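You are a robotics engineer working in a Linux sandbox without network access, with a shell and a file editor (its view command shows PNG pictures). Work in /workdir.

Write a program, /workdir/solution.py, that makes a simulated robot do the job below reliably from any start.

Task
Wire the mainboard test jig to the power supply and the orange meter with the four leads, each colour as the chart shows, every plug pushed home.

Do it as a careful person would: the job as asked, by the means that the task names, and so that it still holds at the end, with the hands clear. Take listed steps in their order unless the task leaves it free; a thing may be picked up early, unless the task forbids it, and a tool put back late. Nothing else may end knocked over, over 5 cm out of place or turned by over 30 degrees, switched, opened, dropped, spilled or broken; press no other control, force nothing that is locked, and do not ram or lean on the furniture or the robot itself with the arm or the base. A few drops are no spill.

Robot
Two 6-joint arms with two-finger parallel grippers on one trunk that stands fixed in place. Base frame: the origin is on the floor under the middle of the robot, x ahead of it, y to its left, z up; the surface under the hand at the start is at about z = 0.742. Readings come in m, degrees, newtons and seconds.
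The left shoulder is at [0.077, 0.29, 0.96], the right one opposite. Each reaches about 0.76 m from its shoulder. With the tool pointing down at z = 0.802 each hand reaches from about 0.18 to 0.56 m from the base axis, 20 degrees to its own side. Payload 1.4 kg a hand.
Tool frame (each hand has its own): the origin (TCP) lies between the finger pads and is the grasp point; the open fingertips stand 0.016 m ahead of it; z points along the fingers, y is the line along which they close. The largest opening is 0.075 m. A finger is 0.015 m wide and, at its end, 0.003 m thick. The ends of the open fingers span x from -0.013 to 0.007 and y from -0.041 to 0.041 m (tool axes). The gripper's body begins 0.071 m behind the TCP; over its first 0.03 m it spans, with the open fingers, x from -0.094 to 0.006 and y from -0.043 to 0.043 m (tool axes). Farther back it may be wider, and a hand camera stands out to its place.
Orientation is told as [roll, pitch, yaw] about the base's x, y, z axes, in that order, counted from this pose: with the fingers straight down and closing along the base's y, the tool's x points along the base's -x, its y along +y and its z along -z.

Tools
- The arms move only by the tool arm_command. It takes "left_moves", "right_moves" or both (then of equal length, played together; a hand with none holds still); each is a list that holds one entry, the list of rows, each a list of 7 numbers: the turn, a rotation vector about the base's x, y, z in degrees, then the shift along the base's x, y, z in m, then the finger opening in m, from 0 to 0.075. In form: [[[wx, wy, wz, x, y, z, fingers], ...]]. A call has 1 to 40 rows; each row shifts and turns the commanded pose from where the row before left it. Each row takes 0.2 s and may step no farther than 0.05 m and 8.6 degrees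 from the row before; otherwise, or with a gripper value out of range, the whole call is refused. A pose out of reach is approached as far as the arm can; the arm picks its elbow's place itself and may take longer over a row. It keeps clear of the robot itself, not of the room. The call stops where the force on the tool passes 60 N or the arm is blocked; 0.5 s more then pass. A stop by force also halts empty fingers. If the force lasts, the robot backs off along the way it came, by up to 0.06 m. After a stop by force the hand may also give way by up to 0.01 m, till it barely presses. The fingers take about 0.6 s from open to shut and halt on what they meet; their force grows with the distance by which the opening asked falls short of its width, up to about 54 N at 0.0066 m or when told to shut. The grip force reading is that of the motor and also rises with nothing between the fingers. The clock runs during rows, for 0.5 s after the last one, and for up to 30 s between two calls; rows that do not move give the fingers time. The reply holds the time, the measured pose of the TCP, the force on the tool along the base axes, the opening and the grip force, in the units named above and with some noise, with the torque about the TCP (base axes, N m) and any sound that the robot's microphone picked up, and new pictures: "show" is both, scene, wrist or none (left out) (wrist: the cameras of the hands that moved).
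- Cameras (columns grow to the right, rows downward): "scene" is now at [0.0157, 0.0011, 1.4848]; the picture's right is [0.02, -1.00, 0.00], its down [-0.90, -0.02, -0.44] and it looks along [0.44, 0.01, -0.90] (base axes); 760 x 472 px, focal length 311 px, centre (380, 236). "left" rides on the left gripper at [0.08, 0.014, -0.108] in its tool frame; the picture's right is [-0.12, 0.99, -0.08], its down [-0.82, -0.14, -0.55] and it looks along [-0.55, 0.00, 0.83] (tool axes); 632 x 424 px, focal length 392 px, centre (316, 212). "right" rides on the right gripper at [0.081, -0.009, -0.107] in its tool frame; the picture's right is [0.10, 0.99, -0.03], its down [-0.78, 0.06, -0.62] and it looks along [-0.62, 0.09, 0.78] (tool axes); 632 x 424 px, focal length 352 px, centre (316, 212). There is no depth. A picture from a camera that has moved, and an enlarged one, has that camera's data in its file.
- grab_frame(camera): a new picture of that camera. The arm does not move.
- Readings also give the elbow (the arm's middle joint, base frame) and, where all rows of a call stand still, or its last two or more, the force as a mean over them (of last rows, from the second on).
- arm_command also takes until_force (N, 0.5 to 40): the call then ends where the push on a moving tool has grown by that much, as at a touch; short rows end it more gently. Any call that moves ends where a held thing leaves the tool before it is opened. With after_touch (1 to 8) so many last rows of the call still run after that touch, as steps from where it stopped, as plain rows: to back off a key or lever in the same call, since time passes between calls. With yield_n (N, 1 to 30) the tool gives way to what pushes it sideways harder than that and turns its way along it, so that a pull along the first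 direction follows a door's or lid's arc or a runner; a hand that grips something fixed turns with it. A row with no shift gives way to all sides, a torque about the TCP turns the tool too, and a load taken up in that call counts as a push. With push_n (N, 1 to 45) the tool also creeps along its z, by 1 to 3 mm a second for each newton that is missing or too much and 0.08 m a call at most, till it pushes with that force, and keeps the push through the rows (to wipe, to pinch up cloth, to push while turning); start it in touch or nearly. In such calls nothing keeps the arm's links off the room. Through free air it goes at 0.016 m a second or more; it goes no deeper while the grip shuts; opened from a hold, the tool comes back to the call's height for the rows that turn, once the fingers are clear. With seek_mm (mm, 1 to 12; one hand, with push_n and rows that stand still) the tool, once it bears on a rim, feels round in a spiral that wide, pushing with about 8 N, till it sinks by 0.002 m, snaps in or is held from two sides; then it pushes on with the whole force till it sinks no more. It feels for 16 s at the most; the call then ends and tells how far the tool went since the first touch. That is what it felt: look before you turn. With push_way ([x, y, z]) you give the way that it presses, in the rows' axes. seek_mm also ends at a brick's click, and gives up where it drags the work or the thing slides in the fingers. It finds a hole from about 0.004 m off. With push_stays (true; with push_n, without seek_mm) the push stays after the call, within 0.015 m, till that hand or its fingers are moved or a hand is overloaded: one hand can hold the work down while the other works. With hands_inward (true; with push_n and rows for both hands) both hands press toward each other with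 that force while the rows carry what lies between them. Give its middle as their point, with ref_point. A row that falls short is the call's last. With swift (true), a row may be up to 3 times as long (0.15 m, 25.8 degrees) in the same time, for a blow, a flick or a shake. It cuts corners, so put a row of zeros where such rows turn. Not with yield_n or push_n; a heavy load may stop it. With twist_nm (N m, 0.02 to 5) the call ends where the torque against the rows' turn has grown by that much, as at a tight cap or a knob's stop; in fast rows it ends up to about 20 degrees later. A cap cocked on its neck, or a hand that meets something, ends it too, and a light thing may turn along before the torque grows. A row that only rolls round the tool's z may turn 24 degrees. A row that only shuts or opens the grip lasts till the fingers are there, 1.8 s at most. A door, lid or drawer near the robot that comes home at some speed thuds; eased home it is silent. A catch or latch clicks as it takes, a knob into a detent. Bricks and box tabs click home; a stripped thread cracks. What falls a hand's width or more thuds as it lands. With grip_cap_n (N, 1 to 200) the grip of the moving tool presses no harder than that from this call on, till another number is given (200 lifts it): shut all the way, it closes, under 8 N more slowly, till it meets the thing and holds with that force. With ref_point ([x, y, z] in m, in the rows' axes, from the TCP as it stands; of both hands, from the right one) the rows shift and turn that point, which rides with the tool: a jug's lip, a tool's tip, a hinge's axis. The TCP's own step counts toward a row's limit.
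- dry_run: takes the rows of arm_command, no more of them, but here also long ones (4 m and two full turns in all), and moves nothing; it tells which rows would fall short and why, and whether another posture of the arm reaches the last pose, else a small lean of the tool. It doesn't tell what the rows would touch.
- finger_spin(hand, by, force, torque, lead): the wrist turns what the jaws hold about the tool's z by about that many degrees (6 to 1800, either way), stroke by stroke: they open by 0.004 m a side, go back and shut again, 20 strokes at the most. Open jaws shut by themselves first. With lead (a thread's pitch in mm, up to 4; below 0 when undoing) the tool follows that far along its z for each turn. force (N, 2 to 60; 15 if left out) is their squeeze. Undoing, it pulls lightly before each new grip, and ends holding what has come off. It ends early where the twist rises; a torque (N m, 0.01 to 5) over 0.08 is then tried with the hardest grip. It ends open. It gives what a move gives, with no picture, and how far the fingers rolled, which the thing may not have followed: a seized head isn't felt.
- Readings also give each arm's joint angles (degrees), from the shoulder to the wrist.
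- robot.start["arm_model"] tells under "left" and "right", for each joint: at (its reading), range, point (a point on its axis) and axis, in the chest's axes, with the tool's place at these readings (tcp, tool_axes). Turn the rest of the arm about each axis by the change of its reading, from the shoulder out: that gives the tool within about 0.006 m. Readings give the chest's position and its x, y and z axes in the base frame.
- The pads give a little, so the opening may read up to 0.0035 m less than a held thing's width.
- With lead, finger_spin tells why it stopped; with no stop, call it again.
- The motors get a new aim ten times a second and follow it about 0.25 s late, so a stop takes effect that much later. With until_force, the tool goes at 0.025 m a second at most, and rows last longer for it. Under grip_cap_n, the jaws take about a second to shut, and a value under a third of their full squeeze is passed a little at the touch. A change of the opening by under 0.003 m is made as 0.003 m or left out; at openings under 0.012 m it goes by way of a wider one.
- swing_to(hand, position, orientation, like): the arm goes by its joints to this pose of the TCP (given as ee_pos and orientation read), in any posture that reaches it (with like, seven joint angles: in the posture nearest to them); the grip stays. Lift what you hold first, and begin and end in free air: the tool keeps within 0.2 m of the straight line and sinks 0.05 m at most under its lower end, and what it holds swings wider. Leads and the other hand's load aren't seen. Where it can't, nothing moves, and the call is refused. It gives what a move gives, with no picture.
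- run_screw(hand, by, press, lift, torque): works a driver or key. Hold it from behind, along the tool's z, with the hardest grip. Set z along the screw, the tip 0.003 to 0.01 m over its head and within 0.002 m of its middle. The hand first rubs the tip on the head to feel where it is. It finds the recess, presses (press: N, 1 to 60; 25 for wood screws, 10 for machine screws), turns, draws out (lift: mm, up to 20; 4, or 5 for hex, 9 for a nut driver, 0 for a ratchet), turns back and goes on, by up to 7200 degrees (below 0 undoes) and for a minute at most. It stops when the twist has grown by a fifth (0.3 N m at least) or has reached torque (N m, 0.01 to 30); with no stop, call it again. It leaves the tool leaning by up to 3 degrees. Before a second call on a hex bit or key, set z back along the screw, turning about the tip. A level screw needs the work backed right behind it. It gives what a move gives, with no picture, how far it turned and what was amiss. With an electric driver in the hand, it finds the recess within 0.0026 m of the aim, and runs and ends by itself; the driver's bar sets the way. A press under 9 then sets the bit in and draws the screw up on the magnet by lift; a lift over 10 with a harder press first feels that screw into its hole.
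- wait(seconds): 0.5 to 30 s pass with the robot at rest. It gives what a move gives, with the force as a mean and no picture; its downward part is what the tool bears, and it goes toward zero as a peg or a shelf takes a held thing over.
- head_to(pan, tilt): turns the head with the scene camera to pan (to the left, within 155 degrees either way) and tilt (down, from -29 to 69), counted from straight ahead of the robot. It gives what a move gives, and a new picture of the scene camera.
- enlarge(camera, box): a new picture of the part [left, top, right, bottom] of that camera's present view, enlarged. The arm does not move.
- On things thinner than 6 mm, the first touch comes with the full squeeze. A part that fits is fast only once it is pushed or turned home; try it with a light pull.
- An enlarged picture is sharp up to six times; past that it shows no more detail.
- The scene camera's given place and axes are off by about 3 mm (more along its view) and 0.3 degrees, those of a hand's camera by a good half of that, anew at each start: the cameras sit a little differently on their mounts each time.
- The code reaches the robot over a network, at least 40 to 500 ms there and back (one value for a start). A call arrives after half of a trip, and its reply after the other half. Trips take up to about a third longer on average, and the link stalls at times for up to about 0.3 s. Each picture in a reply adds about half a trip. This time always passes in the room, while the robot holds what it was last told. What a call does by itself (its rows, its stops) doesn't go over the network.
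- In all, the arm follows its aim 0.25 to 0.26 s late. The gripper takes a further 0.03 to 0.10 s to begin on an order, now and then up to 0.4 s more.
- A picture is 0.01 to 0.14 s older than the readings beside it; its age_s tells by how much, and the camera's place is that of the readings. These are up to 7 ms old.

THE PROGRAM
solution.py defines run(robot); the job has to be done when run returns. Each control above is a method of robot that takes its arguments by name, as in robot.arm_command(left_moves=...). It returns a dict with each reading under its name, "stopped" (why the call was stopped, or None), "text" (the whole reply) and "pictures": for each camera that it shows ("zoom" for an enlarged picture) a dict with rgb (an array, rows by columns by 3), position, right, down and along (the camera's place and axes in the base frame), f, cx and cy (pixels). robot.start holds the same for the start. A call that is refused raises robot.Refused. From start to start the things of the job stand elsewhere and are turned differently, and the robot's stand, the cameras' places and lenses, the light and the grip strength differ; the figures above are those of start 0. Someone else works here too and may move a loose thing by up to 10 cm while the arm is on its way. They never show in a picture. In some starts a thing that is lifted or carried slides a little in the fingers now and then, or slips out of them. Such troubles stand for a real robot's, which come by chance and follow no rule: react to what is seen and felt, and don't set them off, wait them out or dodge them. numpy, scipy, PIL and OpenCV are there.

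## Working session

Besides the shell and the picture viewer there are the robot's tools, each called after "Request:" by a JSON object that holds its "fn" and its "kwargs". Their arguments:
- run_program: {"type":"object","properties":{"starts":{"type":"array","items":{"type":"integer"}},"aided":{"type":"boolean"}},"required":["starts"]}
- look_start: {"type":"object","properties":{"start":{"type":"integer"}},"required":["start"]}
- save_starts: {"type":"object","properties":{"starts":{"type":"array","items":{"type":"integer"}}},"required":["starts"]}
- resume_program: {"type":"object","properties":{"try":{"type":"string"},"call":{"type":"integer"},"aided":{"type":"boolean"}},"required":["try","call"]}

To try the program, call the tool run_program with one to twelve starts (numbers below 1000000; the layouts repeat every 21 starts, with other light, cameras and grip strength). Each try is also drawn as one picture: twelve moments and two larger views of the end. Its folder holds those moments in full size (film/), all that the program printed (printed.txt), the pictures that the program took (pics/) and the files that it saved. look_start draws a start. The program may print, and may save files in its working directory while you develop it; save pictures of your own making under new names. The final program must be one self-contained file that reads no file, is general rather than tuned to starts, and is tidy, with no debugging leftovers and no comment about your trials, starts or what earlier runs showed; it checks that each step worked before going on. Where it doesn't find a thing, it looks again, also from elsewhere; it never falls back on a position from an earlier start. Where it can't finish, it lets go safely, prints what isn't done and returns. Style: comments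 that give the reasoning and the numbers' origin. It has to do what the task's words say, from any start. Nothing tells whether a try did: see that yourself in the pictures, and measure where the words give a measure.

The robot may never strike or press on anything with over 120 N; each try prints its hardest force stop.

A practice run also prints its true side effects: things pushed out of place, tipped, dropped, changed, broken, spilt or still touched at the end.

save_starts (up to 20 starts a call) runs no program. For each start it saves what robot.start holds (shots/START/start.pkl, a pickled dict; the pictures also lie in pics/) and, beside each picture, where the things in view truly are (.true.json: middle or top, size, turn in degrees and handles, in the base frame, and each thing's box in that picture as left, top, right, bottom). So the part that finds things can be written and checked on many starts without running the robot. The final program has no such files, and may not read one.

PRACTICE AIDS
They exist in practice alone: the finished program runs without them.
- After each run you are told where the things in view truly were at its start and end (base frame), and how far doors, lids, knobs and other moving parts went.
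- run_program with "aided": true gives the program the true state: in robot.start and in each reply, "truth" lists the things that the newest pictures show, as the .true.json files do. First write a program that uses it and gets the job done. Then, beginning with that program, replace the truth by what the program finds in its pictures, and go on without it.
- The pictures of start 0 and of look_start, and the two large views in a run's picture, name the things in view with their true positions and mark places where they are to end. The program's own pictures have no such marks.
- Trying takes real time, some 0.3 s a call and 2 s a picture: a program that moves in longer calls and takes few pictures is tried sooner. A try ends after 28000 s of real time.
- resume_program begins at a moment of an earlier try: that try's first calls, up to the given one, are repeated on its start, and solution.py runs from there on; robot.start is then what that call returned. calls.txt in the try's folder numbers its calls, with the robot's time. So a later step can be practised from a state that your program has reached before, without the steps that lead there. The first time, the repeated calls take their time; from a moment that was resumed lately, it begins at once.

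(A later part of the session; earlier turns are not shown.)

```bash
cd /workdir && cat src/f_plan.py src/g_calib.py src/h_hold.py
```

```text
# ---------------------------------------------------------------- keeping clear

FINGERTIPS = 16 * MM * UP        # in the tool's frame


def hand_shape(opening):
    """Spheres (tool frame) that cover the gripper, measured from its outline in pictures.

    Their radii include a margin that grows away from the fingertips, as the effect of a wrong lean does."""
    depths = np.array([16, 10, 3, -4, -12, -20, -28, -36, -43, -50]) * MM
    heels = np.interp(-depths, np.array([-16, 33.5, 43.5, 49]) * MM, np.array([-5.5, -54.5, -74.5, -94]) * MM)
    thicknesses = np.interp(-depths, np.array([-16, 3, 20, 35, 50]) * MM, np.array([3, 7, 13, 20, 28]) * MM)
    spheres = [(x, side * (opening / 2 + thickness), z, 0)
               for z, heel, thickness in zip(depths, heels, thicknesses)
               for x in np.linspace(heel, 6 * MM, 2 + int(-heel / 0.016)) for side in (-1, 1)]
    spheres += zip(*grid(np.linspace(-0.094, 0.006, 4), np.linspace(-0.045, 0.045, 4), [-0.055, -0.085], [0]))
    spheres += [(-0.044, 0, z, 0.028) for z in (-0.11, -0.14)]                          # motors
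    spheres += [(0.02, 0, -0.122, 0.002), (0.055, 0, -0.122, 0.002), (0.087, 0, -0.12, 0.008)]    # camera and stalk
    spheres = np.array(spheres)
    return spheres[:, :3], spheres[:, 3] + 0.06 * norm(spheres[:, :3] - FINGERTIPS)


class Pilot:
    """Finds and takes ways for one arm that touch nothing."""

    def __init__(self, arm, bench):
        self.arm, self.bench = arm, bench
        self.random = np.random.default_rng(0)
        self.colour = None          # of the lead that is being worked on
        self.hold = None            # the tool's frame within the plug's, while the fingers are shut on that lead

    def obstacles(self):
        frame, foot = self.bench.frame, self.arm.foot
        plugs = [Box(Frame.level(plug.middle, plug.azimuth), [-0.02, -0.006, -0.006], [0.015, 0.006, 0.006])
                 for plug in self.bench.plugs if plug.score and plug.colour != self.colour]
        return self.bench.devices() + plugs + [
            Box(frame, [-2, -2, -1], [2, 2, 0]),                    # bench top
            Box(frame, [-2, 0.165, 0], [2, 2, 2]),                  # back wall
            Box(frame, [-2, -2, 0], [-0.6, 2, 2]),                  # side wall with the door and its lever
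            Box(frame, [-2, -0.02, 0.56], [2, 2, 2]),               # shelves
            Box(self.bench.chart.frame, [-0.215, 0, -0.1], [0.215, 0.35, 0.005]),
            Box(BASE, BASE_PLATE.low, BASE_PLATE.high + 0.018),     # with the gap that the robot keeps from itself
            Box(BASE, [-0.2, -0.07, 0], [0.02, 0.07, 2]),           # mast and head
            Box(Frame.level(foot, 0), [-0.06, -0.06, -0.2], [0.07, 0.06, 0.05])]        # own shoulder

    def spheres(self, q, opening):
        """For each row of joint angles, the centres of spheres that cover the hand, a held pin and the forearm."""
        centres, radii = hand_shape(opening)
        if self.hold:
            centres = np.vstack([centres, self.hold.local([PLUG_LENGTH / 2 + PIN_LENGTH, 0, 0])])
            radii = np.r_[radii, 2 * MM]
        tool, tcp = self.arm.pose(q)
        joints, axes, _, _ = self.arm.chain(q)
        motor = joints[:, 4] - 0.065 * axes[:, 4]       # it stands out along the wrist's yaw axis
        limb = np.stack([*np.linspace(joints[:, 2], joints[:, 3], 6), joints[:, 4], motor], 1)
        return np.concatenate([tcp[:, None] + centres @ np.swapaxes(tool, 1, 2), limb], 1), np.r_[radii, [0.05] * 8]

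    def clearance(self, q, opening):
        """The gap between the arm and the obstacles. If a held lead's other end is in, its slack counts as a gap too."""
        centres, radii = self.spheres(q, opening)
        gaps = [(box.distance(centres) - radii).min(1) for box in self.obstacles()]
        if self.hold:
            gaps.append(self.bench.slack(self.colour, self.arm.pose(q)[1]))
        return np.min(gaps, axis=0)

    def room(self, q, opening):
        """Like `clearance`, but -1 for poses within 3 degrees of a joint's limit."""
        room, reached = np.full(len(q), -1.0), self.arm.slack(q) > 3 * DEG
        if reached.any():
            room[reached] = self.clearance(q[reached], opening)
        return room

    def altitude(self, q):
        """The height of the arm's lowest point over the bench."""
        centres, radii = self.spheres(q, self.arm.opening)
        return (centres[..., 2] - radii).min(1) - self.bench.height

    def leg(self, start, end):
        """Joint angles on which the TCP goes straight while the tool turns as the joints would turn it."""
        _, _, tool, tcp = self.arm.chain(np.linspace(start, end, 3 + int(np.abs(end - start).max() / (4 * DEG))))
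        return self.arm.angles(tool, np.linspace(tcp[0], tcp[-1], len(tcp)))[1:]

    def go(self, goal, margin=0.02):
        """Go straight if that is free, else by way of a point that is sought ever farther from the middle."""
        arm, start = self.arm, self.arm.q
        ends = np.array([start, goal])
        margin = min(margin, self.clearance(ends, arm.opening).min() - 2 * MM)
        floor = min(ARCH_HEIGHT, *self.altitude(ends)) - 0.02
        for spread in np.linspace(0, 1, 150):
            middle = arm.chain(ends).tcp.mean(0) + spread * self.random.normal([0, 0, 0.1], [0.12, 0.12, 0.06])
            via = arm.angles(arm.chain(ends.mean(0) + spread * self.random.normal(0, 0.4, 6)).tool, middle)
            path = np.vstack([self.leg(start, via), self.leg(via, goal)])
            if (np.abs(np.diff(path, axis=0)).max() < 12 * DEG and
                    arm.slack(path).min() > min(0, arm.slack(start) - DEG) and
                    self.altitude(path).min() > floor and self.clearance(path, arm.opening).min() > margin):
                return arm.move(path)
        raise Failed(f'no free way was found for the {arm.side} arm')

    def raised(self, q):
        """The pose straight over q that is above the arches of the leads, or as near to that as there is room."""
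        tool, tcp = self.arm.pose(q)
        rises = np.linspace(0, max(ARCH_HEIGHT - self.altitude(q[None])[0], 0), 10)
        poses = self.arm.solve(tool, tcp + np.outer(rises, UP))
        room = self.room(poses, self.arm.opening)
        return poses[np.argmin(np.r_[room[1:] > np.clip(room[0] - 2 * MM, 0, 0.01), False])]

    def hop(self, goal):
        """Go up, over and down: a cable that is met from above gives way, but one met from the side is dragged along."""
        for pose in (self.raised(self.arm.q), self.raised(goal)):
            if min(np.abs(pose - self.arm.q).max(), np.abs(pose - goal).max()) > 2 * DEG:
                self.go(pose)
        self.go(goal)


# ---------------------------------------------------------------- calibration

def calibrate_mount(arm):
    """Shift the hand camera's place so that it sees the open fingertips, dark against the wall, where they are."""
    tool = arm.frame()
    # A tip's rounded end lies 1.6 mm outside the pad's face.
    tips = tool.world([[5 * MM, side * (arm.read('grip_width') / 2 + 1.6 * MM), 16 * MM] for side in (-1, 1)])
    rays = []
    for tip in tips:
        view = arm.look(tip, 1200)[-1]
        grey = cv2.GaussianBlur(cv2.cvtColor(view.rgb, cv2.COLOR_RGB2GRAY), (0, 0), 1)
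        per_mm = view.focal * MM / norm(tip - view.frame.origin)
        near = pixels_of(np.ones_like(grey))
        near = near[norm(near - view.pixel(tip)) < 8 * per_mm]
        shades = grey[near[:, 1], near[:, 0]]
        finger = near[shades <= (np.percentile(shades, 1) + np.median(shades)) / 2]
        from_end = finger @ unit(view.pixel(tip - MM * tool.axes[:, 0]) - view.pixel(tip))
        rays.append(view.ray(finger[from_end < from_end.min() + 1.2 * per_mm].mean(0)))
    shift = least_squares(lambda x: np.cross((tips - view.frame.origin) / MM - x, rays).ravel(), np.zeros(3)).x * MM
    print('mount', shift @ tool.axes * 1e3)
    if norm(shift) < 12 * MM:       # more than that is no mounting error but something dark behind the fingers
        arm.mount = Frame(arm.mount.origin + shift @ tool.axes, arm.mount.axes)


def features(views, patch):
    """SIFT features of a flat surface seen square on: their places, angles and descriptors."""
    grey = cv2.cvtColor(rectify(views, patch), cv2.COLOR_RGB2GRAY)
    keys, descriptors = cv2.SIFT_create(contrastThreshold=0.02).detectAndCompute(grey, None)
    return patch.world(np.reshape([key.pt for key in keys], (-1, 2))), [key.angle * DEG for key in keys], descriptors


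def match(view, patch, reference):
    """Pixels of `view` that show the reference features of a patch, and those features' places."""
    margin = np.array([-0.04, 0.04])        # an uncalibrated hand camera is off by up to this much
    low, high = patch.frame.local(patch.world([[0, patch.shape[0]], [patch.shape[1], 0]]))
    points, angles, descriptors = features([view], Patch(patch.frame, [low[0], high[0]] + margin,
                                                         [low[1], high[1]] + margin, patch.pitch))
    places, known_angles, known = reference
    if min(len(points), len(places)) > 10:
        pairs = [(a.queryIdx, a.trainIdx) for a, b in cv2.BFMatcher().knnMatch(descriptors, known, 2)
                 if a.distance < 0.85 * b.distance and
                 abs(wrapped(angles[a.queryIdx] - known_angles[a.trainIdx])) < 25 * DEG]
        if len(pairs) > 10:
            seen, meant = np.transpose(pairs)
            _, agree = cv2.findHomography(patch.pixel(points[seen]), patch.pixel(places[meant]), cv2.RANSAC, 3)
            agree = agree[:, 0] > 0
            if agree.sum() > 10:
                return view.pixel(points[seen[agree]]), places[meant[agree]]
    return np.zeros((0, 2)), np.zeros((0, 3))


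def viewpoints(pilot, count=14):
    """Poses, as unlike each other as can be found, from which the hand camera has the jig or the meter in view."""
    arm, bench, random = pilot.arm, pilot.bench, pilot.random
    sockets = [bench.sockets[name].panel for name in SOCKET_NAMES[3:]]
    targets = random.choice([panel.world([0, 0.06, 0]) for panel in sockets], 4000)
    pitch, yaw, roll = random.uniform([110, -30, -100], [210, 30, 100], (len(targets), 3)).T * DEG
    tool = arm.chain(np.c_[azimuth_of(targets - arm.foot), pitch, np.zeros((len(targets), 2)), yaw, roll]).tool
    # The fingers fill the picture's lower half, so the target is put 25 degrees off the tool's axis.
    sight = arm.mount.origin + np.outer(random.uniform(0.2, 0.28, len(targets)), turn([0, 1, 0], -25 * DEG) @ UP)
    q = arm.solve(tool, targets - apply(tool, sight))
    q = q[pilot.room(q, arm.WIDEST) > 0.035]
    chosen = [arm.PARK]
    for _ in range(count):
        chosen.append(q[norm(q[:, None] - chosen).min(1).argmax()])
    return sorted(chosen[1:], key=lambda pose: pose[5])


def calibrate(pilots, bench):
    """Fit both arms' errors and the bench's height so that all cameras agree on the flat, printed surfaces."""
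    scale, meter = bench.scale, bench.sockets['meter COM'].panel
    surfaces = [Patch(bench.plane(scale * JIG_HEIGHT), (-0.135, 0.135), (-0.028, 0.014), 0.5 * MM),
                Patch(meter, (-0.035, 0.035), (-0.012, 0.118), 0.5 * MM),
                Patch(bench.plane(scale * 35 * MM), (-0.105, 0.105), (0.03, 0.1), 0.5 * MM),     # the mainboard
                bench.chart]
    views = bench.photograph(np.vstack([patch.points()[::20, ::20].reshape(-1, 3) for patch in surfaces]))
    references = [features(views, patch) for patch in surfaces]
    shots = []
    for _ in range(2):
        for index, pilot in enumerate(pilots):
            for goal in viewpoints(pilot):
                try:
                    pilot.go(goal, margin=0.035)
                except Failed as trouble:
                    print(f'Leaving out a viewpoint: {trouble}.')
                    continue
                view = pilot.arm.look()[0]
                pixels, places = zip(*[match(view, *surface) for surface in zip(surfaces, references)])
                surface = np.repeat(range(len(surfaces)), [len(found) for found in pixels])
                shots.append((index, pilot.arm.q, view, np.vstack(pixels), np.vstack(places), surface))
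            pilot.go(pilot.arm.PARK, margin=0.035)
        useful = np.bincount([shot[0] for shot in shots if len(shot[3])], minlength=2)
        if useful.min() >= 7 and fit_errors([pilot.arm for pilot in pilots], bench, shots):
            return
    raise Failed('the cameras could not be brought to agree')


def fit_errors(arms, bench, shots):
    """Each feature lies on its ray from the scene camera. The unknowns are the arms' errors and how far along the rays the
    surfaces lie: all of them together, each of the meter, the mainboard and the chart, and the chart's two slopes."""
    spread = np.r_[ERROR_SPREAD, ERROR_SPREAD, 0.012, 0.003, 0.003, 0.02, 0.02, 0.05]

    def unpack(x):
        x = x * spread
        return ERROR_MEAN + x[:-6].reshape(2, -1), x[-6:]

    def misses(x):
        errors, (stretch, *own, sideways, upward) = unpack(x)
        poses = [arm.pose(np.array([shot[1] for shot in shots]), error) for arm, error in zip(arms, errors)]
        result = []
        for i, (index, _, view, pixels, places, surface) in enumerate(shots):
            slopes = (surface == 3) * (bench.chart.frame.local(places)[:, :2] @ [sideways, upward] - 0.2 * upward)
            places = places + (places - bench.eye) * (stretch + np.r_[0, own][surface] + slopes)[:, None]
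            view.frame = Frame(poses[index][1][i], poses[index][0][i]) @ arms[index].mount
            result.append(view.pixel(places) - pixels)
        return np.vstack(result)

    # The model holds to about a pixel, so a picture counts as 10 such measurements at most.
    share = np.concatenate([np.full(len(shot[3]), 10 / (len(shot[3]) + 20)) for shot in shots])
    x = np.zeros(len(spread))
    for tolerance in (50, 8, 3):
        weights = np.sqrt(share / (1 + (norm(misses(x)) / tolerance) ** 2))[:, None]
        x = least_squares(lambda x: np.r_[(weights * misses(x)).ravel(), x], x, method='lm', ftol=1e-4).x
    errors, (stretch, *rest) = unpack(x)
    print('cal', np.median(norm(misses(x))), stretch, np.array(rest), np.round(x, 1))
    if np.median(norm(misses(x))) > 3:
        return False
    for arm, error in zip(arms, errors):
        arm.error = error
    bench.height += stretch * (bench.height - bench.eye[2])
    return True


# ---------------------------------------------------------------- ways of holding and inserting a plug

JAW_GAP = 26 * MM           # the opening round a 12 mm plug: more than the arm errs by, and little room is taken
HOVER = 0.06                # the height from which the hand comes straight down, and to which it lifts

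# `pin` is the frame of a plug that is home: its origin is the body's middle, and x points into the socket.
Insertion = namedtuple('Insertion', 'cost pilot hold pin')


def hold_at(lean, camera_ahead, back, thickness):
    """The tool's frame within that of a thing that lies on the bench (x toward its pin, z up).

    The fingers lean toward the pin, and their tips rest on the bench, `back` behind the thing's middle."""
    axes = turn([0, 1, 0], -lean) @ np.diag([1.0, -1, -1] if camera_ahead else [-1.0, 1, -1])
    tips = np.array([[-12.5, 0, 16], [0, 0, 16], [6, 0, 16]]) * MM @ axes.T      # heel, middle and toe of a fingertip
    return Frame([-back - tips[1, 0], 0, -tips[:, 2].min() - thickness / 2], axes)


def insertions(pilot, name, toward):
    """For each hold with which this arm can bring a plug home in the socket, the best roll about the pin.

    `toward` is the direction in which the cable will leave."""
    arm, bench, panel = pilot.arm, pilot.bench, pilot.bench.sockets[name].panel
    # Leaning farther, the gripper's heel (29 degrees) or its camera (50) would meet the bench at the pick.
    leans = [(lean, True) for lean in range(29, -8, -6)] + [(lean, False) for lean in range(50, -1, -10)]
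    rolls = np.arange(-180, 180, 4) * DEG
    pins = panel.axes @ turn(UP, rolls) @ np.transpose([[0, 0, -1], [-1, 0, 0], [0, 1, 0]])
    home = panel.world(bench.scale * PLUG_LENGTH / 2 * UP)
    spare = np.array([6, 6, 10, 20, 20, 12]) * DEG      # by this much the joints are aimed farther for the push
    options = []
    for lean, camera_ahead in leans:
        hold = hold_at(lean * DEG, camera_ahead, (4 if 'supply' in name else 1) * MM, bench.scale * PLUG_WIDTH)
        poses = [arm.solve(pins @ hold.axes, home + pins @ (hold.origin - [out, 0, 0]))
                 for out in (0, PIN_LENGTH + 12 * MM)]
        room = np.min([pilot.room(q, PLUG_WIDTH + 3 * MM) for q in poses], axis=0)
        # Wanted are room, a straight wrist, range to spare, and that the cable falls away from the hand.
        cost = (np.maximum(8 * MM - room, 0) / (6 * MM)) ** 2 + poses[0][:, 4] ** 2
        cost += (np.minimum(arm.slack(poses[0], spare), 0) / (8 * DEG)) ** 2
        if 'supply' in name:        # the camera should face the panel
            cost += 0.5 * rolls ** 2 + 1.5 * camera_ahead
        else:
            cost += 0.4 * (1 - pins @ hold.axes[:, 2] @ toward)
        best = cost.argmin()
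        if room[best] > -10 * MM:
            options.append(Insertion(cost[best], pilot, hold, Frame(home, pins[best])))
    return options


def can_take(pilot, hold, middles, azimuths):
    """Which of these lying plugs the hand can come down on with that hold."""
    axes = turn(UP, azimuths)
    poses = [pilot.arm.solve(axes @ hold.axes, middles + axes @ hold.origin + height * UP) for height in (6 * MM, HOVER)]
    return np.min([pilot.room(q, JAW_GAP) for q in poses], axis=0) > 0
```

```bash
cd /workdir && cat src/i_skill.py
```

```text
# ---------------------------------------------------------------- handling

# The finger openings that go with a good grip. A plug is square, and may be caught by its faces or by its edges.
PLUG_READS, CABLE_READS = (9 * MM, 15.5 * MM), (0.4 * MM, 5 * MM)
BEND = 0.55     # mm per N by which the fingers stay behind where the motors read them when they press sideways
INWARD = np.array([1.0, 0, 0])


def descend(pilot, grasp, lowest):
    """Lower the hand to a height over the grasp, or until it is held up; returns the height that it has come to."""
    arm = pilot.arm
    pilot.hop(arm.reach(grasp.moved(HOVER * UP)))
    arm.approach([grasp.moved(height * MM * UP) for height in (42, 30, 21, 15)])
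    for aim in np.arange(11 * MM, lowest - MM, -3 * MM):
        arm.press([grasp.moved(aim * UP)])
        height = (arm.frame().origin - grasp.origin)[2]
        if height > aim + 2 * MM:
            break
    print('  touch', round(aim * 1e3), ((arm.frame().origin - grasp.origin) * 1e3).round(1), arm.read('wrist_force'))
    arm.press([grasp.moved((height - MM) * UP)])
    return height


def pick(pilot, plug, hold, widths):
    """Take a lead with that hold. The fingertips are set on the bench, which fixes the height of the grip."""
    arm, grasp = pilot.arm, Frame.level(plug.middle, plug.azimuth) @ hold
    arm.opening = JAW_GAP
    if descend(pilot, grasp, -4 * MM) < 7 * MM:     # they may stand on a cable, but on nothing thicker
        pilot.hold = hold
        arm.grip(0)
    width = arm.read('grip_width')
    print('  grip', width, ((arm.frame().origin - grasp.origin) * 1e3).round(1), arm.read('wrist_force'))
    with_cable = width > 13 * MM and pilot.bench.crowding(plug.colour, plug.middle, plug.azimuth, PLUG_WIDTH) > 8
    if with_cable or not widths[0] < width < widths[1]:
        arm.grip(JAW_GAP)
        pilot.hold = None
    arm.press([grasp.moved(share * HOVER * UP) for share in (0.3, 0.6, 1)])
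    if not pilot.hold:
        raise Failed(f'the fingers stayed {width / MM:.1f} mm apart and did not get the {plug.colour} lead')


def lay_down(pilot, place):
    """Lay the held plug on the bench in the pose `place`."""
    grasp = place @ pilot.hold
    descend(pilot, grasp, 2 * MM)
    pilot.arm.grip(JAW_GAP)
    pilot.hold = None
    pilot.arm.press([grasp.moved(share * HOVER * UP) for share in (0.3, 0.6, 1)])


def dangle(pilot, top):
    """Hold the lead so that its cable hangs down from that point, or as near to it as the arm can."""
    arm, random, count = pilot.arm, pilot.random, 6000
    misses = random.normal(0, 1, (count, 3)) * random.uniform(0, 0.3, (count, 1)) ** 2
    pitch, yaw, roll = random.uniform([30, -50, -110], [170, 50, 110], (count, 3)).T * DEG
    tool = arm.chain(np.c_[azimuth_of(top + misses - arm.foot), pitch, np.zeros((count, 2)), yaw, roll]).tool
    bend = apply(tool, pilot.hold.local([-0.055, 0, 0]))        # the cable turns down this far behind the held plug
    q = arm.solve(tool, top + misses - bend)
    # With the fingers raised, the cable would fall back over the hand.
    cost = 30 * norm(misses) + 15 * bend[:, 2] + 2 * np.maximum(tool[:, 2, 2], 0) + 0.5 * norm((q - arm.q)[:, 3:])
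    cost += 200 * np.maximum(0.03 - pilot.room(q, PLUG_WIDTH), 0)
    best = cost.argmin()
    print('  dangle', pilot.bench.frame.local(top).round(2), misses[best].round(2), bend[best].round(2), np.degrees(q[best]).round(), tool[best, 2, 2].round(2))
    pilot.go(q[best])


def turn_supply(pilots, angle):
    """Turn the supply about its rear by pushing the top of its side, near the front, with the fingertips."""
    bench, count, way = pilots[0].bench, 2000, np.sign(angle)
    width, _, height = bench.scale * SUPPLY_SIZE
    # Under the 4 N that it takes, the fingers stay 0.017 m behind their aim.
    pushes = np.linspace(-0.02, 0.017 + (SUPPLY_PIVOT[1] - 0.02) * abs(angle), 8)
    spots = [bench.supply.world([way * (push - width / 2), 0.02, height - 0.02]) for push in pushes]
    for pilot in pilots:
        arm = pilot.arm
        pitch, yaw, roll = pilot.random.uniform([140, -30, -110], [210, 30, 110], (count, 3)).T * DEG
        tools = arm.chain(np.c_[np.full(count, azimuth_of(spots[0] - arm.foot)), pitch, np.zeros((count, 2)), yaw, roll]).tool
        first, last = (arm.solve(tools, spot - tools @ FINGERTIPS) for spot in (spots[0], spots[-1]))
        room = np.where(arm.slack(last) > 5 * DEG, pilot.room(first, PLUG_WIDTH), -1)
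        if room.max() > 0:
            poses = [Frame(spot - tools[room.argmax()] @ FINGERTIPS, tools[room.argmax()]) for spot in spots]
            arm.opening = PLUG_WIDTH
            pilot.hop(arm.reach(poses[0].moved(HOVER * UP)))
            arm.approach([poses[0].moved(HOVER / 2 * UP), poses[0]])
            return arm.press(poses + [poses[4], poses[4].moved(HOVER * UP)])
    raise Failed('neither arm can turn the supply')


def sight_socket(insertion, name):
    """The socket's hole as the hand camera sees it, from a pose as near to the insertion's as shows it well."""
    pilot = insertion.pilot
    arm, bench, socket = pilot.arm, pilot.bench, pilot.bench.sockets[name]
    turns = pilot.random.normal(0, 1, (3000, 3)) * pilot.random.uniform(0, 0.9, (3000, 1))
    tool = Rotation.from_rotvec(turns).as_matrix() @ (insertion.pin @ insertion.hold).axes
    # 21 degrees off the tool's axis and 8 to one side, the view passes both the picture's edge and the held plug.
    aside = pilot.random.choice([-8, 8], len(tool)) * DEG
    sight = turn([0, 1, 0], -21 * DEG) @ turn([1, 0, 0], aside) @ UP
    distance = pilot.random.uniform(0.16, 0.26, len(tool))
    q = arm.solve(tool, socket.panel.origin - apply(tool, arm.mount.origin * [1, 0, 1] + distance[:, None] * sight))
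    squareness = -apply(tool, sight) @ socket.panel.axes[:, 2]
    cost = norm(turns) + 2 * distance + 10 * np.maximum(0.45 - squareness, 0) - 0.5 * squareness
    cost += 100 * np.maximum(0.012 - pilot.room(q, PLUG_WIDTH), 0)
    patch = Patch(socket.panel, (-0.02, 0.02), (-0.02, 0.02), 0.4 * MM)
    for _ in range(2):
        best = cost.argmin()
        pilot.go(q[best])
        views = arm.look(socket.panel.origin, 1200)
        for ring in find_rings(views, patch, bench.scale * RING_RADIUS):
            miss, ray = ring.point - socket.panel.origin, unit(ring.point - views[0].frame.origin)
            print('  ring', ring.colour, round(ring.score, 2), (miss * 1e3).round(1), ((miss - ray * (miss @ ray)) * 1e3).round(1))
            if ring.colour == socket.colour and ring.score > 0.45 and norm(miss) < 12 * MM:
                return ring.point - ray * (miss @ ray)      # along the ray the picture tells nothing
        cost[aside == aside[best]] += 1
    return None


class Pin:
    """The pin of a held plug at its socket.

    Its tip's place is counted in mm from the hole as seen: inward, across the fingers, and the way the fingers point."""

    def __init__(self, insertion, hole):
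        self.pilot, self.arm = insertion.pilot, insertion.pilot.arm
        self.tip = insertion.hold.local([self.pilot.bench.scale * (PLUG_LENGTH / 2 + PIN_LENGTH), 0, 0])
        self.tool = (insertion.pin @ insertion.hold).axes
        inward = insertion.pin.axes[:, 0]
        across = unit(np.cross(self.tool[:, 2], inward))
        self.hole = Frame(hole, np.transpose([inward, across, np.cross(inward, across)]))
        self.down = -UP @ self.hole.axes * (1 - INWARD)     # across the pin, so zero for an upright one
        self.snaps, self.surface = self.arm.link.snaps, 0

    def pose(self, place, roll=0):
        axes = turn(self.hole.axes[:, 0], roll * DEG) @ self.tool
        return Frame(self.hole.world(np.multiply(place, MM)) - axes @ self.tip, axes)

    def place(self):
        return self.hole.local(self.arm.frame().world(self.tip)) / MM

    def press(self, place, force=np.zeros(3), rolls=(0,)):
        self.arm.press([self.pose(place, roll) for roll in rolls], self.hole.axes @ force, self.tip)
        print('    press', np.round(place, 1), '%g' % round(force[0], 1), '%g' % round(norm(force[1:]), 1), self.place().round(1), (np.array(self.arm.read('wrist_force')) @ self.hole.axes).round(0))
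        return self.place()

    def snapped(self):
        return self.arm.link.snaps > self.snaps

    def sweep(self, lane):
        """Slide the tip over the panel, lightly enough to leave the supply in place; True if the hole catches it.

        The tip slides the way the fingers point, which drives a caught pin in rather than out."""
        self.arm.approach([self.pose([depth, lane, -10]) for depth in (-11, -7)])
        for depth in range(-4, 13, 2):
            self.surface = self.press([depth, lane, -10])[0]
            if depth - self.surface > 2.5:
                break
        else:
            self.press([-15, lane, -10])
            raise Failed('the pin met no panel')
        aim, trail = np.array([self.surface, lane, -10]), []
        while aim[2] < 13:
            place = self.press(aim, 2.5 * INWARD)
            trail.append([place[0], aim[2] - place[2]])
            sunk, held_back = trail[-1] - np.median(trail[:-2] or trail, axis=0)
            if sunk > 1.2 and held_back > 2.5:
                return True
            aim += [0, 0.5 * (lane - place[1]), 2]
        return False

    def twists(self, span):
        """Rolls (degrees) that turn the plug to and fro through that span, or as much of it as there is room for."""
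        rolls = np.arange(-span, span + 1, 2)
        q = np.array([self.arm.reach(self.pose([12, 0, 0], roll)) for roll in rolls])
        room, middle = self.pilot.room(q, PLUG_WIDTH), len(rolls) // 2
        blocked = (room < min(room[middle] - 2 * MM, 0)) & (np.abs(rolls) > 6)
        free = sorted(rolls[~blocked & (blocked.cumsum() == blocked.cumsum()[middle])], key=abs)[:middle + 1]
        ends = [0, max(free), min(free), 0]
        return np.concatenate([np.linspace(a, b, 2 + abs(b - a) // 7)[1:] for a, b in zip(ends, ends[1:])])

    def push(self, span):
        """Push ever harder until the plug snaps or it is plain that it will not. True if the pin is in the hole.

        The socket's spring takes up to about 20 N, but the supply slides under 5. So a level pin also bears down,
        the more so if the supply gives way. Twisting takes away the friction that this causes in the socket."""
        mouth = place = tip = self.place()
        down, fingers = self.down, self.tool[:, 2] @ self.hole.axes
        force, share, rolls = 5, 0.8, self.twists(span)
        print('    rolls', rolls.min(), rolls.max())
        for _ in range(60):
            load = force * INWARD + min(share * force, 28) * down
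            gone = place - mouth
            place = self.press(mouth + gone * INWARD + (gone @ down) * down, load, rolls)
            before, tip = tip, place - BEND * (load - (load @ fingers) * fingers)
            depth, gain, drop = tip[0] - self.surface, tip[0] - before[0], (tip - mouth) @ down
            missed = (drop > 5 and depth < 7) or (force > 14 and depth < 2)
            if self.snapped() or missed or force > 32 or drop > 9:
                break
            if depth > 13 and gain > 1:         # deeper than where a plug snaps: the supply is sliding
                share = min(share + 0.15, 1.4)
            force *= np.interp(gain, [0, 2.5, 5], [1.25, 1, 0.9])
        self.press(tip, 1.5 * INWARD)
        return not missed

    def draw_back(self):
        """Bring the supply back by its plug if it has slid away. Lifting a little eases it and locks the pin."""
        place = self.place()
        slid = place[0] - self.surface - PIN_LENGTH / MM
        if slid > 15:
            for back in np.arange(0, slid + 8, 8):
                self.press(place - back * INWARD, -3 * self.down)
            for force in (6, 1.5):          # seat the plug again
                self.press(self.place(), force * (INWARD + self.down), self.twists(14))

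    def regrip(self):
        """Let the plug straighten itself in case it is wedged, and take it farther back in case the fingers are
        what has met the panel."""
        place = self.place()
        self.arm.grip(self.arm.read('grip_width') + 8 * MM)
        self.tip = self.tip + 3 * MM * self.hole.axes[:, 0] @ self.tool
        self.press(place)
        if self.arm.grip(0) < PLUG_READS[0]:
            self.let_go()
            raise Failed('the plug fell out of the socket')

    def let_go(self):
        self.arm.grip(self.arm.read('grip_width') + 8 * MM)
        self.pilot.hold = None
        hand = self.arm.frame()
        path = self.arm.solve(hand.axes, hand.world(np.outer([5, 12, 20, 30, 45, 60, 80, 100], -MM * UP)))
        free = self.pilot.room(path, self.arm.opening) > -5 * MM
        self.arm.move(path[:2 + np.argmin(np.r_[free[2:], False])])

    def insert(self, twist):
        """True if the plug went home; False if it is left in the socket short of that."""
        self.pilot.hop(self.arm.reach(self.pose([-17, 0, -10])))
        for lane in (0, 2.2, -2.2, 4.4, -4.4):      # a hole catches from about 1.7 mm off
            if (self.sweep(lane) and self.push(twist)) or self.snapped():
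                break
            self.press([-15, *self.place()[1:]])
        else:
            raise Failed('the pin did not find the hole')
        for _ in range(2):
            if not self.snapped():
                self.regrip()
                self.push(40)
        self.draw_back()
        self.let_go()
        return self.snapped()
```

```bash
cd /workdir && cat src/j_job.py; cat ins.py; cat tr.sh; cat ed.py; cat dev/off.py
```

```text
# ---------------------------------------------------------------- the job


# `lifts` are the places over which a loose lead is to be held up. `options` are the good ways into the socket, and
# `insertion` is the one to take, or None if the plug is first to be laid ready for them.
Task = namedtuple('Task', 'cost name plug lifts options insertion')


class Job:
    def __init__(self, robot):
        self.link = Link(robot)
        self.bench = Bench(self.link)
        self.pilots = [Pilot(Arm(self.link, side), self.bench) for side in ('left', 'right')]
        self.random = np.random.default_rng(0)
        self.wiring, self.tries = {}, dict.fromkeys(SOCKET_NAMES, 0)
        self.snapped = {}       # for each socket that has got its plug, whether that was heard to go home

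    def look(self, points, focal, understand):
        """Take pictures of the points until they are understood, with the head turned another way each time."""
        for pan in (0, 20, -20):
            try:
                return understand(self.bench.photograph(points, focal, pan))
            except Failed as trouble:
                print(f'Looking again: {trouble}.')
        raise Failed('the pictures could not be made sense of')

    def prepare(self):
        bench = self.bench
        for pilot in self.pilots:
            pilot.arm.move([Arm.PARK])
            calibrate_mount(pilot.arm)
        ahead = np.transpose(grid(np.arange(0.2, 0.76, 0.05), np.arange(-0.55, 0.56, 0.05), [bench.height]))
        self.look(ahead, 1150, bench.find_fixtures)
        self.wiring = self.look(bench.chart.points()[::50, ::50], 700, bench.read_chart)
        self.survey()
        calibrate(self.pilots, bench)
        self.look([bench.sockets[name].panel.origin for name in SOCKET_NAMES[3:]], 1150, bench.find_fixtures)
        self.survey()
        self.supply_at_first = bench.supply

    def survey(self):
        self.look(self.bench.ground().points()[::50, ::50], 1150, self.bench.survey)

    def partner(self, name):
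        """The socket for the other end of the same lead."""
        return next(other for other in self.wiring if self.wiring[other] == self.wiring[name] and other != name)

    def side(self, name):
        """-1 for a socket whose lead goes to the supply on the left, 1 if it goes to the meter on the right."""
        return -1 if 'supply' in name + self.partner(name) else 1

    def open_sockets(self):
        """The sockets whose turn it is. The jig is screwed down and comes first; the light meter comes last,
        when little is left to do that could pull at it. A socket that keeps failing is put off, then given up."""
        def rank(name):
            return self.tries[name] // 6, ['jig', 'supply', 'meter'].index(name.split()[0])

        names = [name for name in self.wiring if name not in self.bench.wired and self.tries[name] < 12]
        return [name for name in names if rank(name) == min(map(rank, names))]

    def trail(self, name):
        """Points from which a lead is to hang on its way to this socket, so that its lower plug comes to lie in the
        open on the lead's own side, with the cable straight and in front of the devices."""
        bench, colour = self.bench, self.wiring[name]
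        places = self.random.uniform(MAT.low, MAT.high, (3000, 3)) * [1, 1, 0]
        spots = bench.frame.world(places[self.side(name) * places[:, 0] > 0.1])
        front = pierce(bench.sockets[name].panel.world([0, -0.11, 0]), UP, bench.frame)
        free = bench.free_ground(colour, np.linspace(spots, (spots + front) / 2, 10))
        cost = 5 * np.maximum(0.06 - free[0], 0) + np.maximum(0.03 - free, 0).mean(0)
        cost += np.abs(norm(spots - front) - 0.28) - 0.3 * np.abs(bench.frame.local(spots)[:, 0])
        spot = spots[cost.argmin()]
        return [spot + along * (front - spot) + height * LEAD_LENGTH * UP
                for along, height in ((0, 1.1), (0.1, 0.78), (0.75, 0.45))]

    def resting_place(self, pilot, hold, plug, options=()):
        """A free pose near the plug's own in which this hold can lay it, and one of the insertions' take it again."""
        bench = self.bench
        places = self.random.uniform(MAT.low, MAT.high, (4000, 3))
        places[:, 2] = bench.frame.local(plug.middle)[2]
        middles, turns = bench.frame.world(places), self.random.normal(0, 0.9, len(places))
        azimuths, shifts = plug.azimuth + turns, middles - plug.middle
        # A plug that is led pin first draws its cable straight behind it, and then stays as it is laid.
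        cost = 6 * norm(shifts - 0.05 * heading(azimuths)) + 0.4 * np.abs(turns)
        cost += 60 * np.maximum(0.04 - bench.free_ground(plug.colour, middles), 0)
        cost += 100 * np.maximum(0.03 - bench.slack(plug.colour, middles), 0)
        for some in np.argsort(cost)[:1500].reshape(-1, 50):
            some = some[can_take(pilot, hold, middles[some], azimuths[some])]
            for spring in (0, -20 * DEG, 20 * DEG) if options else ():
                some = some[np.any([can_take(option.pilot, option.hold, middles[some], azimuths[some] + spring)
                                    for option in options], axis=0)]
            if len(some):
                return cost[some[0]], Frame.level(middles[some[0]], azimuths[some[0]])
        return np.inf, None

    def grips(self, plug):
        """Ways to take hold of a lead's end, as (cost, the plug as if its cable were straight, how far behind it)."""
        bench, course = self.bench, self.bench.course(plug)
        grips = [(bench.crowding(plug.colour, plug.middle, plug.azimuth, PLUG_WIDTH) / 30, plug, 0)] if plug.score else []
        seen = sample(bench.maps[plug.colour], bench.ground().pixel(course))
        lengths = np.cumsum(norm(np.diff(course, axis=0)))
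        for i in range(15, len(course) - 15, 8):
            back, azimuth = lengths[i], azimuth_of(course[i - 15] - course[i + 15])
            if 0.035 < back < 0.19 and seen[i - 15:i + 15].mean() > 0.8:
                grips.append((1 + 15 * back + bench.crowding(plug.colour, course[i], azimuth, 4 * MM) / 30,
                              plug._replace(middle=course[i] + back * heading(azimuth), azimuth=azimuth), back))
        return grips

    def lay_ready(self, plug, options):
        """Move a plug that cannot be taken for its socket as it lies, by its body or else by its cable."""
        ways = [(cost + 0.01 * lean + 0.3 * self.random.random(), pilot, end, back,
                 hold_at(sign * lean * DEG, camera_ahead, back, self.bench.scale * PLUG_WIDTH))
                for cost, end, back in self.grips(plug) for pilot in self.pilots for camera_ahead in (True, False)
                for sign, lean in ((1, 0), (1, 25), (-1, 25))]
        plans = []
        for cost, pilot, end, back, hold in sorted(ways, key=lambda way: way[0]):
            if len(plans) < 6 and can_take(pilot, hold, end.middle, [end.azimuth])[0]:
                more, place = self.resting_place(pilot, hold, end, options)
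                plans.append((cost + more, pilot, end, back, hold, place))
        cost, pilot, end, back, hold, place = min(plans, key=lambda plan: plan[0], default=[None] * 6)
        if not place:
            raise Failed(f'no way was found to lay the {plug.colour} plug ready')
        print('  stage', pilot.arm.side, round(cost, 2), back, self.bench.frame.local([end.middle, place.origin])[:, :2].ravel(), round(end.azimuth / DEG), round(azimuth_of(place.axes[:, 0]) / DEG))
        pick(pilot, end, hold, CABLE_READS if back else PLUG_READS)
        lay_down(pilot, place)

    def turn_to(self, colour):
        for pilot in self.pilots:
            pilot.colour = colour

    def options(self, name):
        """The good ways into a socket, the best first. Each failure makes the choice wider."""
        self.turn_to(self.wiring[name])
        toward = unit(self.bench.sockets[self.partner(name)].panel.origin - self.bench.sockets[name].panel.origin)
        options = sorted((option for pilot in self.pilots for option in insertions(pilot, name, toward)),
                         key=lambda option: option.cost)
        return [option for option in options if option.cost < options[0].cost + 1 + 0.3 * self.tries[name]]

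    def supply_turn(self, names):
        """By how much the supply has to be turned for a hand to get at these sockets. In all it stays within 22 degrees."""
        bench, supply, costs = self.bench, self.bench.supply, {}
        turned = azimuth_of(supply.axes[:, 0] @ self.supply_at_first.axes)
        for angle in np.array([0, -7, 7, -14, 14]) * DEG:
            if not costs or (costs[0] > 4 and abs(turned + angle) < 22 * DEG):
                bench.place_supply(supply @ Frame.level(SUPPLY_PIVOT, angle) @ Frame.level(-SUPPLY_PIVOT, 0))
                worst = max(min((option.cost for option in self.options(name)), default=20) for name in names)
                costs[angle] = worst + 2.5 * (angle != 0) + 4 * abs(angle)
        bench.place_supply(supply)
        return min(costs, key=costs.get)

    def tasks(self, name):
        """What could be done next for this socket, one task for each loose plug of its colour."""
        bench, colour, options = self.bench, self.wiring[name], self.options(name)
        trail = [] if bench.anchors(colour) else self.trail(name)
        for plug in bench.plugs:
            if plug.colour == colour and options:
                course, free = bench.course(plug), bench.uncovered(plug)
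                covered = 1 - len(free) / len(course)
                # Cables that lie on this one ride up on its far plug by a hand's length before they slide off,
                # and that should be well away from the bench's edge.
                x, y, _ = bench.frame.local(free[-1])
                top = bench.frame.world([x, np.clip(y, -0.14, -0.1), LEAD_LENGTH + 0.07 + 0.18 * (covered > 0)])
                lifts = trail and [top, *trail]
                crowding = bench.crowding(colour, plug.middle, plug.azimuth, PLUG_WIDTH)
                # The outer sockets of the jig go first, as the inner leads will arch past them.
                cost = (covered > 0) + 4 * covered + min(crowding / 30, 3) + 0.5 * self.tries[name]
                cost += name in ('jig GND', 'jig REF', 'meter V')
                print('   task', name, bench.frame.local(plug.middle)[:2].round(2), round(plug.azimuth / DEG), 'covered %.1f' % covered, 'crowd', crowding, round(cost, 1))
                yield Task(cost + (-1 if self.tries[name] % 4 == 3 else 2), name, plug, lifts, options, None)
                for option in options:
                    if (plug.score and crowding <= 20 + 10 * self.tries[name] and
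                            can_take(option.pilot, option.hold, plug.middle, [plug.azimuth])[0]):
                        stretch = sum(max(norm((spot - option.pilot.arm.foot)[:2]) - 0.5, 0) for spot in lifts)
                        yield Task(cost + option.cost - options[0].cost + 10 * stretch, name, plug, lifts, options, option)

    def work_on(self, task):
        """Plug the task's socket, or else lay its plug ready for that."""
        bench, name, insertion = self.bench, task.name, task.insertion
        self.turn_to(task.plug.colour)
        print(name, task.plug.colour, bench.frame.local(task.plug.middle)[:2].round(2), insertion and (insertion.pilot.arm.side, round(insertion.cost, 1), insertion.hold.axes[0].round(2)))
        if not insertion:
            return self.lay_ready(task.plug, task.options)
        pilot = insertion.pilot
        pick(pilot, task.plug, insertion.hold, PLUG_READS)
        # The leads lie woven together, and would hook into each other once both their ends were in. So a loose
        # one is peeled up, lifted free, and trailed down again on its own side on the way to the socket.
        for top in task.lifts:
            dangle(pilot, top)
        hole = sight_socket(insertion, name)
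        if hole is None and 'supply' in name and self.tries[name] % 2:
            raise Failed('it was not seen where it had been')
        if pilot.arm.read('grip_width') < PLUG_READS[0]:
            raise Failed('the plug has slipped from the fingers')
        pin = Pin(insertion, bench.sockets[name].panel.origin if hole is None else hole)
        self.snapped[name] = pin.insert(twist=40 if 'supply' in name else 14)
        bench.wired[name] = task.plug.colour

    def put_down(self, pilot):
        """Lay what the hand holds on free ground nearby."""
        if pilot.arm.grip(0) < CABLE_READS[0]:
            pilot.hold = None
            return
        held = pilot.arm.frame() @ pilot.hold.inverse()
        below = pierce(held.origin, UP, self.bench.ground().frame)
        plug = Plug(pilot.colour, below, azimuth_of(held.axes[:, 1]) - 90 * DEG, 1)
        _, place = self.resting_place(pilot, pilot.hold, plug)
        if not place:
            raise Failed(f'no place was found for the {pilot.colour} lead')
        lay_down(pilot, place)

    def clear_away(self):
        """Lay down whatever is held, and park. A hand that cannot lay its lead down lets go where it is."""
        for attempt, pilot in itertools.product(range(6), self.pilots):
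            try:
                if pilot.hold and attempt < 3:
                    self.put_down(pilot)
                if pilot.arm.opening == 0:
                    pilot.arm.grip(JAW_GAP)
                pilot.hold = None
                if np.abs(pilot.arm.q - Arm.PARK).max() > 10 * DEG:
                    pilot.hop(Arm.PARK)
            except Failed as trouble:
                print(f'Clearing away: {trouble}.')

    def step(self):
        """Do the most promising thing for the sockets whose turn it is."""
        names = self.open_sockets()
        angle = 'supply' in names[0] and self.supply_turn(names)
        tasks = [] if angle else [task for name in names for task in self.tasks(name)]
        task = min(tasks, key=lambda task: task.cost, default=None)
        name = task.name if task else names[0]
        self.tries[name] += 1
        try:
            if angle:
                print('turning supply', angle / DEG)
                turn_supply(self.pilots, angle)
            elif task:
                self.work_on(task)
            else:
                raise Failed('neither arm reaches it')
        except Failed as trouble:
            print(f'{name}: {trouble}.')
        self.clear_away()
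        self.survey()

    def report(self):
        doubts = [f'{name} has no plug' if name not in self.bench.wired else
                  f'the plug in {name} was not heard to snap home' if not self.snapped[name] else
                  f'the plug in {name} was not seen at the end' if name in self.bench.unseen else None
                  for name in self.wiring] or ['the chart was not read']
        print(f"Not done: {'; '.join(filter(None, doubts))}." if any(doubts) else 'All eight plugs are home.')


def run(robot):
    job = Job(robot)
    try:
        job.prepare()
        while job.open_sockets():
            job.step()
    except Failed as trouble:
        print(f'Giving up: {trouble}.')
    job.report()
import sys,re,glob,os
import numpy as np
# compact view of a run's output: insertion traces are folded into one line each
for R in sys.argv[1:]:
    print('==',R); cur=[]
    def flush():
        global cur
        if not cur: return
        out='';prev=None
        for a,f,d,p,F in cur:
            kind='t' if f==0 else 's' if f==2.5 else 'u' if f==1.5 else 'p'
            if kind!=prev: out+=' |'+kind+(('(%.0f)'%p[1]) if kind=='s' else ('(%.1f,%.1f)'%(a[1],a[2])) if kind=='p' else ('F%d/%d'%(-last[4][0],last[1])) if kind=='u' else '')
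            out+=' %.1f'%p[0] if kind=='s' else ' %.0f'%p[0]; prev=kind; last=(a,f,d,p,F)
        print('    ',out[:int(os.environ.get('W',260))]); cur=[]
    for l in open(R+'/printed.txt'):
        if l.startswith('    press'):
            v=[float(x) for x in re.findall(r'-?\d+\.?\d*',l)]
            cur.append((v[:3],v[3],v[4],v[5:8],v[8:11])); continue
        if 'heard snap stopped None' in l: continue
        if re.match(r'\s*$|mount|cal|  touch|   task|  dangle|    rolls',l): continue
        flush()
        if l.startswith('  grip'): print('   g%.1f'%(float(l.split()[1])*1e3),end='')
        elif l.startswith('  ring'): print(' r'+l.split()[2]+l[l.rindex('['):-1].replace('  ',' '),end='')
        elif l.startswith('KEPT'): print(' <'+l.split()[1]+'@'+l.split()[4]+'> ',end='')
        else: print(l.rstrip().replace('array','')[:200])
    flush()
# tr.sh RUN fromKEPT toKEPT [cols]
awk "/KEPT $2 /{f=1} /KEPT $3 /{f=0} f" $1/printed.txt | grep -v "^ *$\|task\|dangle" | sed 's/    press //; s/  */ /g; s/\[ /[/g; s/\. / /g; s/\.\]/]/g; s/ \]/]/g' | cut -c1-100 | awk -v n=${4:-3} '{printf "%s%s", $0, (NR%n?" || ":"\n")}'; echo
def sub(f,a,b):
    f='/workdir/src/'+f+'.py'; s=open(f).read(); assert s.count(a)==1,(f,a,s.count(a)); open(f,'w').write(s.replace(a,b))
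def between(f,a,b,new):
    f='/workdir/src/'+f+'.py'; s=open(f).read(); i=s.index(a); j=s.index(b,i) if b else len(s); open(f,'w').write(s[:i]+new+s[j:])
import sys,json,glob,os,pickle,time
import numpy as np, cv2
np.set_printoptions(precision=4,suppress=True,linewidth=220)
_src=''.join(open(f).read() for f in sorted(glob.glob('/workdir/src/*.py')))
open('/tmp/all_src.py','w').write(_src)
exec(compile(_src,'/tmp/all_src.py','exec'))
def loadpic(f):
    p=json.load(open(f[:-4]+'.json')); p['rgb']=cv2.imread(f)[...,::-1].copy(); return p
def loadview(f): return View(loadpic(f))
def show(ims,cols=2,out='/workdir/view/a.png',s=1):
    ims=[i if i.ndim==3 else np.dstack([i]*3) for i in ims]
    ims=[np.clip(i,0,255).astype(np.uint8) for i in ims]
    if s!=1: ims=[cv2.resize(i,None,fx=s,fy=s,interpolation=cv2.INTER_AREA if s<1 else cv2.INTER_CUBIC) for i in ims]
    h=max(i.shape[0] for i in ims);w=max(i.shape[1] for i in ims)
    ims=[np.pad(i,((0,h-i.shape[0]),(0,w-i.shape[1]),(0,0))) for i in ims]
    while len(ims)%cols: ims.append(ims[0]*0)
    cv2.imwrite(out,np.vstack([np.hstack(ims[i:i+cols]) for i in range(0,len(ims),cols)])[...,::-1])
def survey_data(n,run='020'):
    d=f'/workdir/runs/{run}_start{n}'
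    Z=[loadview(f) for f in sorted(glob.glob(d+'/pics/*zoom.png'))]
    whole=loadview(sorted(glob.glob(d+'/pics/*scene.png'))[-1])
    log=pickle.load(open(d+'/log.pkl','rb'))
    return whole,Z,log[4][2]['truth']
def shot_truth(n):
    j=json.load(open(glob.glob(f'/workdir/shots/{n%21}/**/*scene*.true.json',recursive=True)[0])); return j if isinstance(j,list) else j.get('things',j)
def bench_of(n):
    whole,Z,truth=survey_data(n)
    b=Bench(None); b.height=np.median([t['foot_top_z'][0] for t in truth if 'plug' in t['name']])
    V=[whole]+Z; b.find_fixtures(V); b.wiring=b.read_chart(V); b.survey(V)
    return b,V,truth
def overlay(b):
    P=b.ground(); im=np.full(P.shape+(3,),200.0)
    for c,m in b.maps.items(): im+=m[...,None]*(np.array(LEAD_COLOURS[c])*140-im)
    im=np.uint8(im)
    for p in b.plugs:
        a=P.pixel(p.middle).astype(int);e=P.pixel(p.middle+0.04*heading(p.azimuth)).astype(int)
        cv2.line(im,tuple(a),tuple(e),(0,160,0),2);cv2.putText(im,'%.2f'%p.score,tuple(a+[0,-15]),0,0.8,(150,0,150),2)
    return im
class FakeRobot:
    class Refused(Exception): pass
    def __init__(s,n): s.start=pickle.load(open(f'/workdir/shots/{n%21}/start.pkl','rb'))
def fake_arm(n,side):
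    class A(Arm):
        fq=Arm.PARK
        @property
        def q(s): return s.fq
        def move(s,path,rest=0): s.path=path; s.fq=path[-1]
    return A(Link(FakeRobot(n)),side)
def scat(x,y,c=None,w=270,h=170,yr=None,line=False):
    im=np.full((h,w,3),255,np.uint8);x=np.asarray(x);y=np.asarray(y);y0,y1=(y.min(),y.max()) if yr is None else (np.median(y)-yr,np.median(y)+yr)
    P=np.c_[10+(w-20)*(x-x.min())/(np.ptp(x)+1e-9),h-14-(h-28)*(y-y0)/(y1-y0+1e-9)].astype(int)
    for i,p in enumerate(P): cv2.circle(im,tuple(p),3,(220,0,0) if c is None or c[i] else (0,0,220),-1)
    if line: cv2.polylines(im,[P.astype(np.int32)],False,(0,0,0))
    cv2.putText(im,'x %.2f..%.2f y %.2f..%.2f'%(x.min(),x.max(),y0,y1),(3,11),0,0.38,(0,0,0));im[-1]=0;im[:,-1]=0;return im
def bench_any(n):
    if n!=10: return bench_of(n or 21)[0]
    V=[loadview(f) for f in sorted(glob.glob(f'/workdir/runs/021_start10/pics/*.png'))[3:12]]
    b=Bench(None);b.height=0.741;b.find_fixtures(V);b.wiring=b.read_chart(V);b.survey(V);return b
def benches():
    if not os.path.exists('/tmp/benches.pkl'):
        B=[bench_any(n) for n in range(11)]
        for b in B: b.views=None
        pickle.dump(B,open('/tmp/benches.pkl','wb'))
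    return pickle.load(open('/tmp/benches.pkl','rb'))
import types
def load_job(path):
    m=types.ModuleType('solmod'); m.__dict__.update(globals()); sys.modules['solmod']=m
    return pickle.load(open(path,'rb'))
def sights(R):
    fs=sorted(glob.glob(R+"/pics/*.png"),key=lambda f:int(os.path.basename(f).split("_")[0]))
    return [(a,b) for a,b in zip(fs,fs[1:]) if ('left' in a or 'right' in a) and 'zoom' in b][4:]
def surveys(R):
    G=[];cur=None
    for f in sorted(glob.glob(R+'/pics/*.png'),key=lambda f:int(os.path.basename(f).split('_')[0])):
        if 'scene' in f: cur=[f]; G.append(cur)
        elif 'zoom' in f and cur is not None: cur.append(f)
        else: cur=None
    return [g for g in G if len(g)>2]
```

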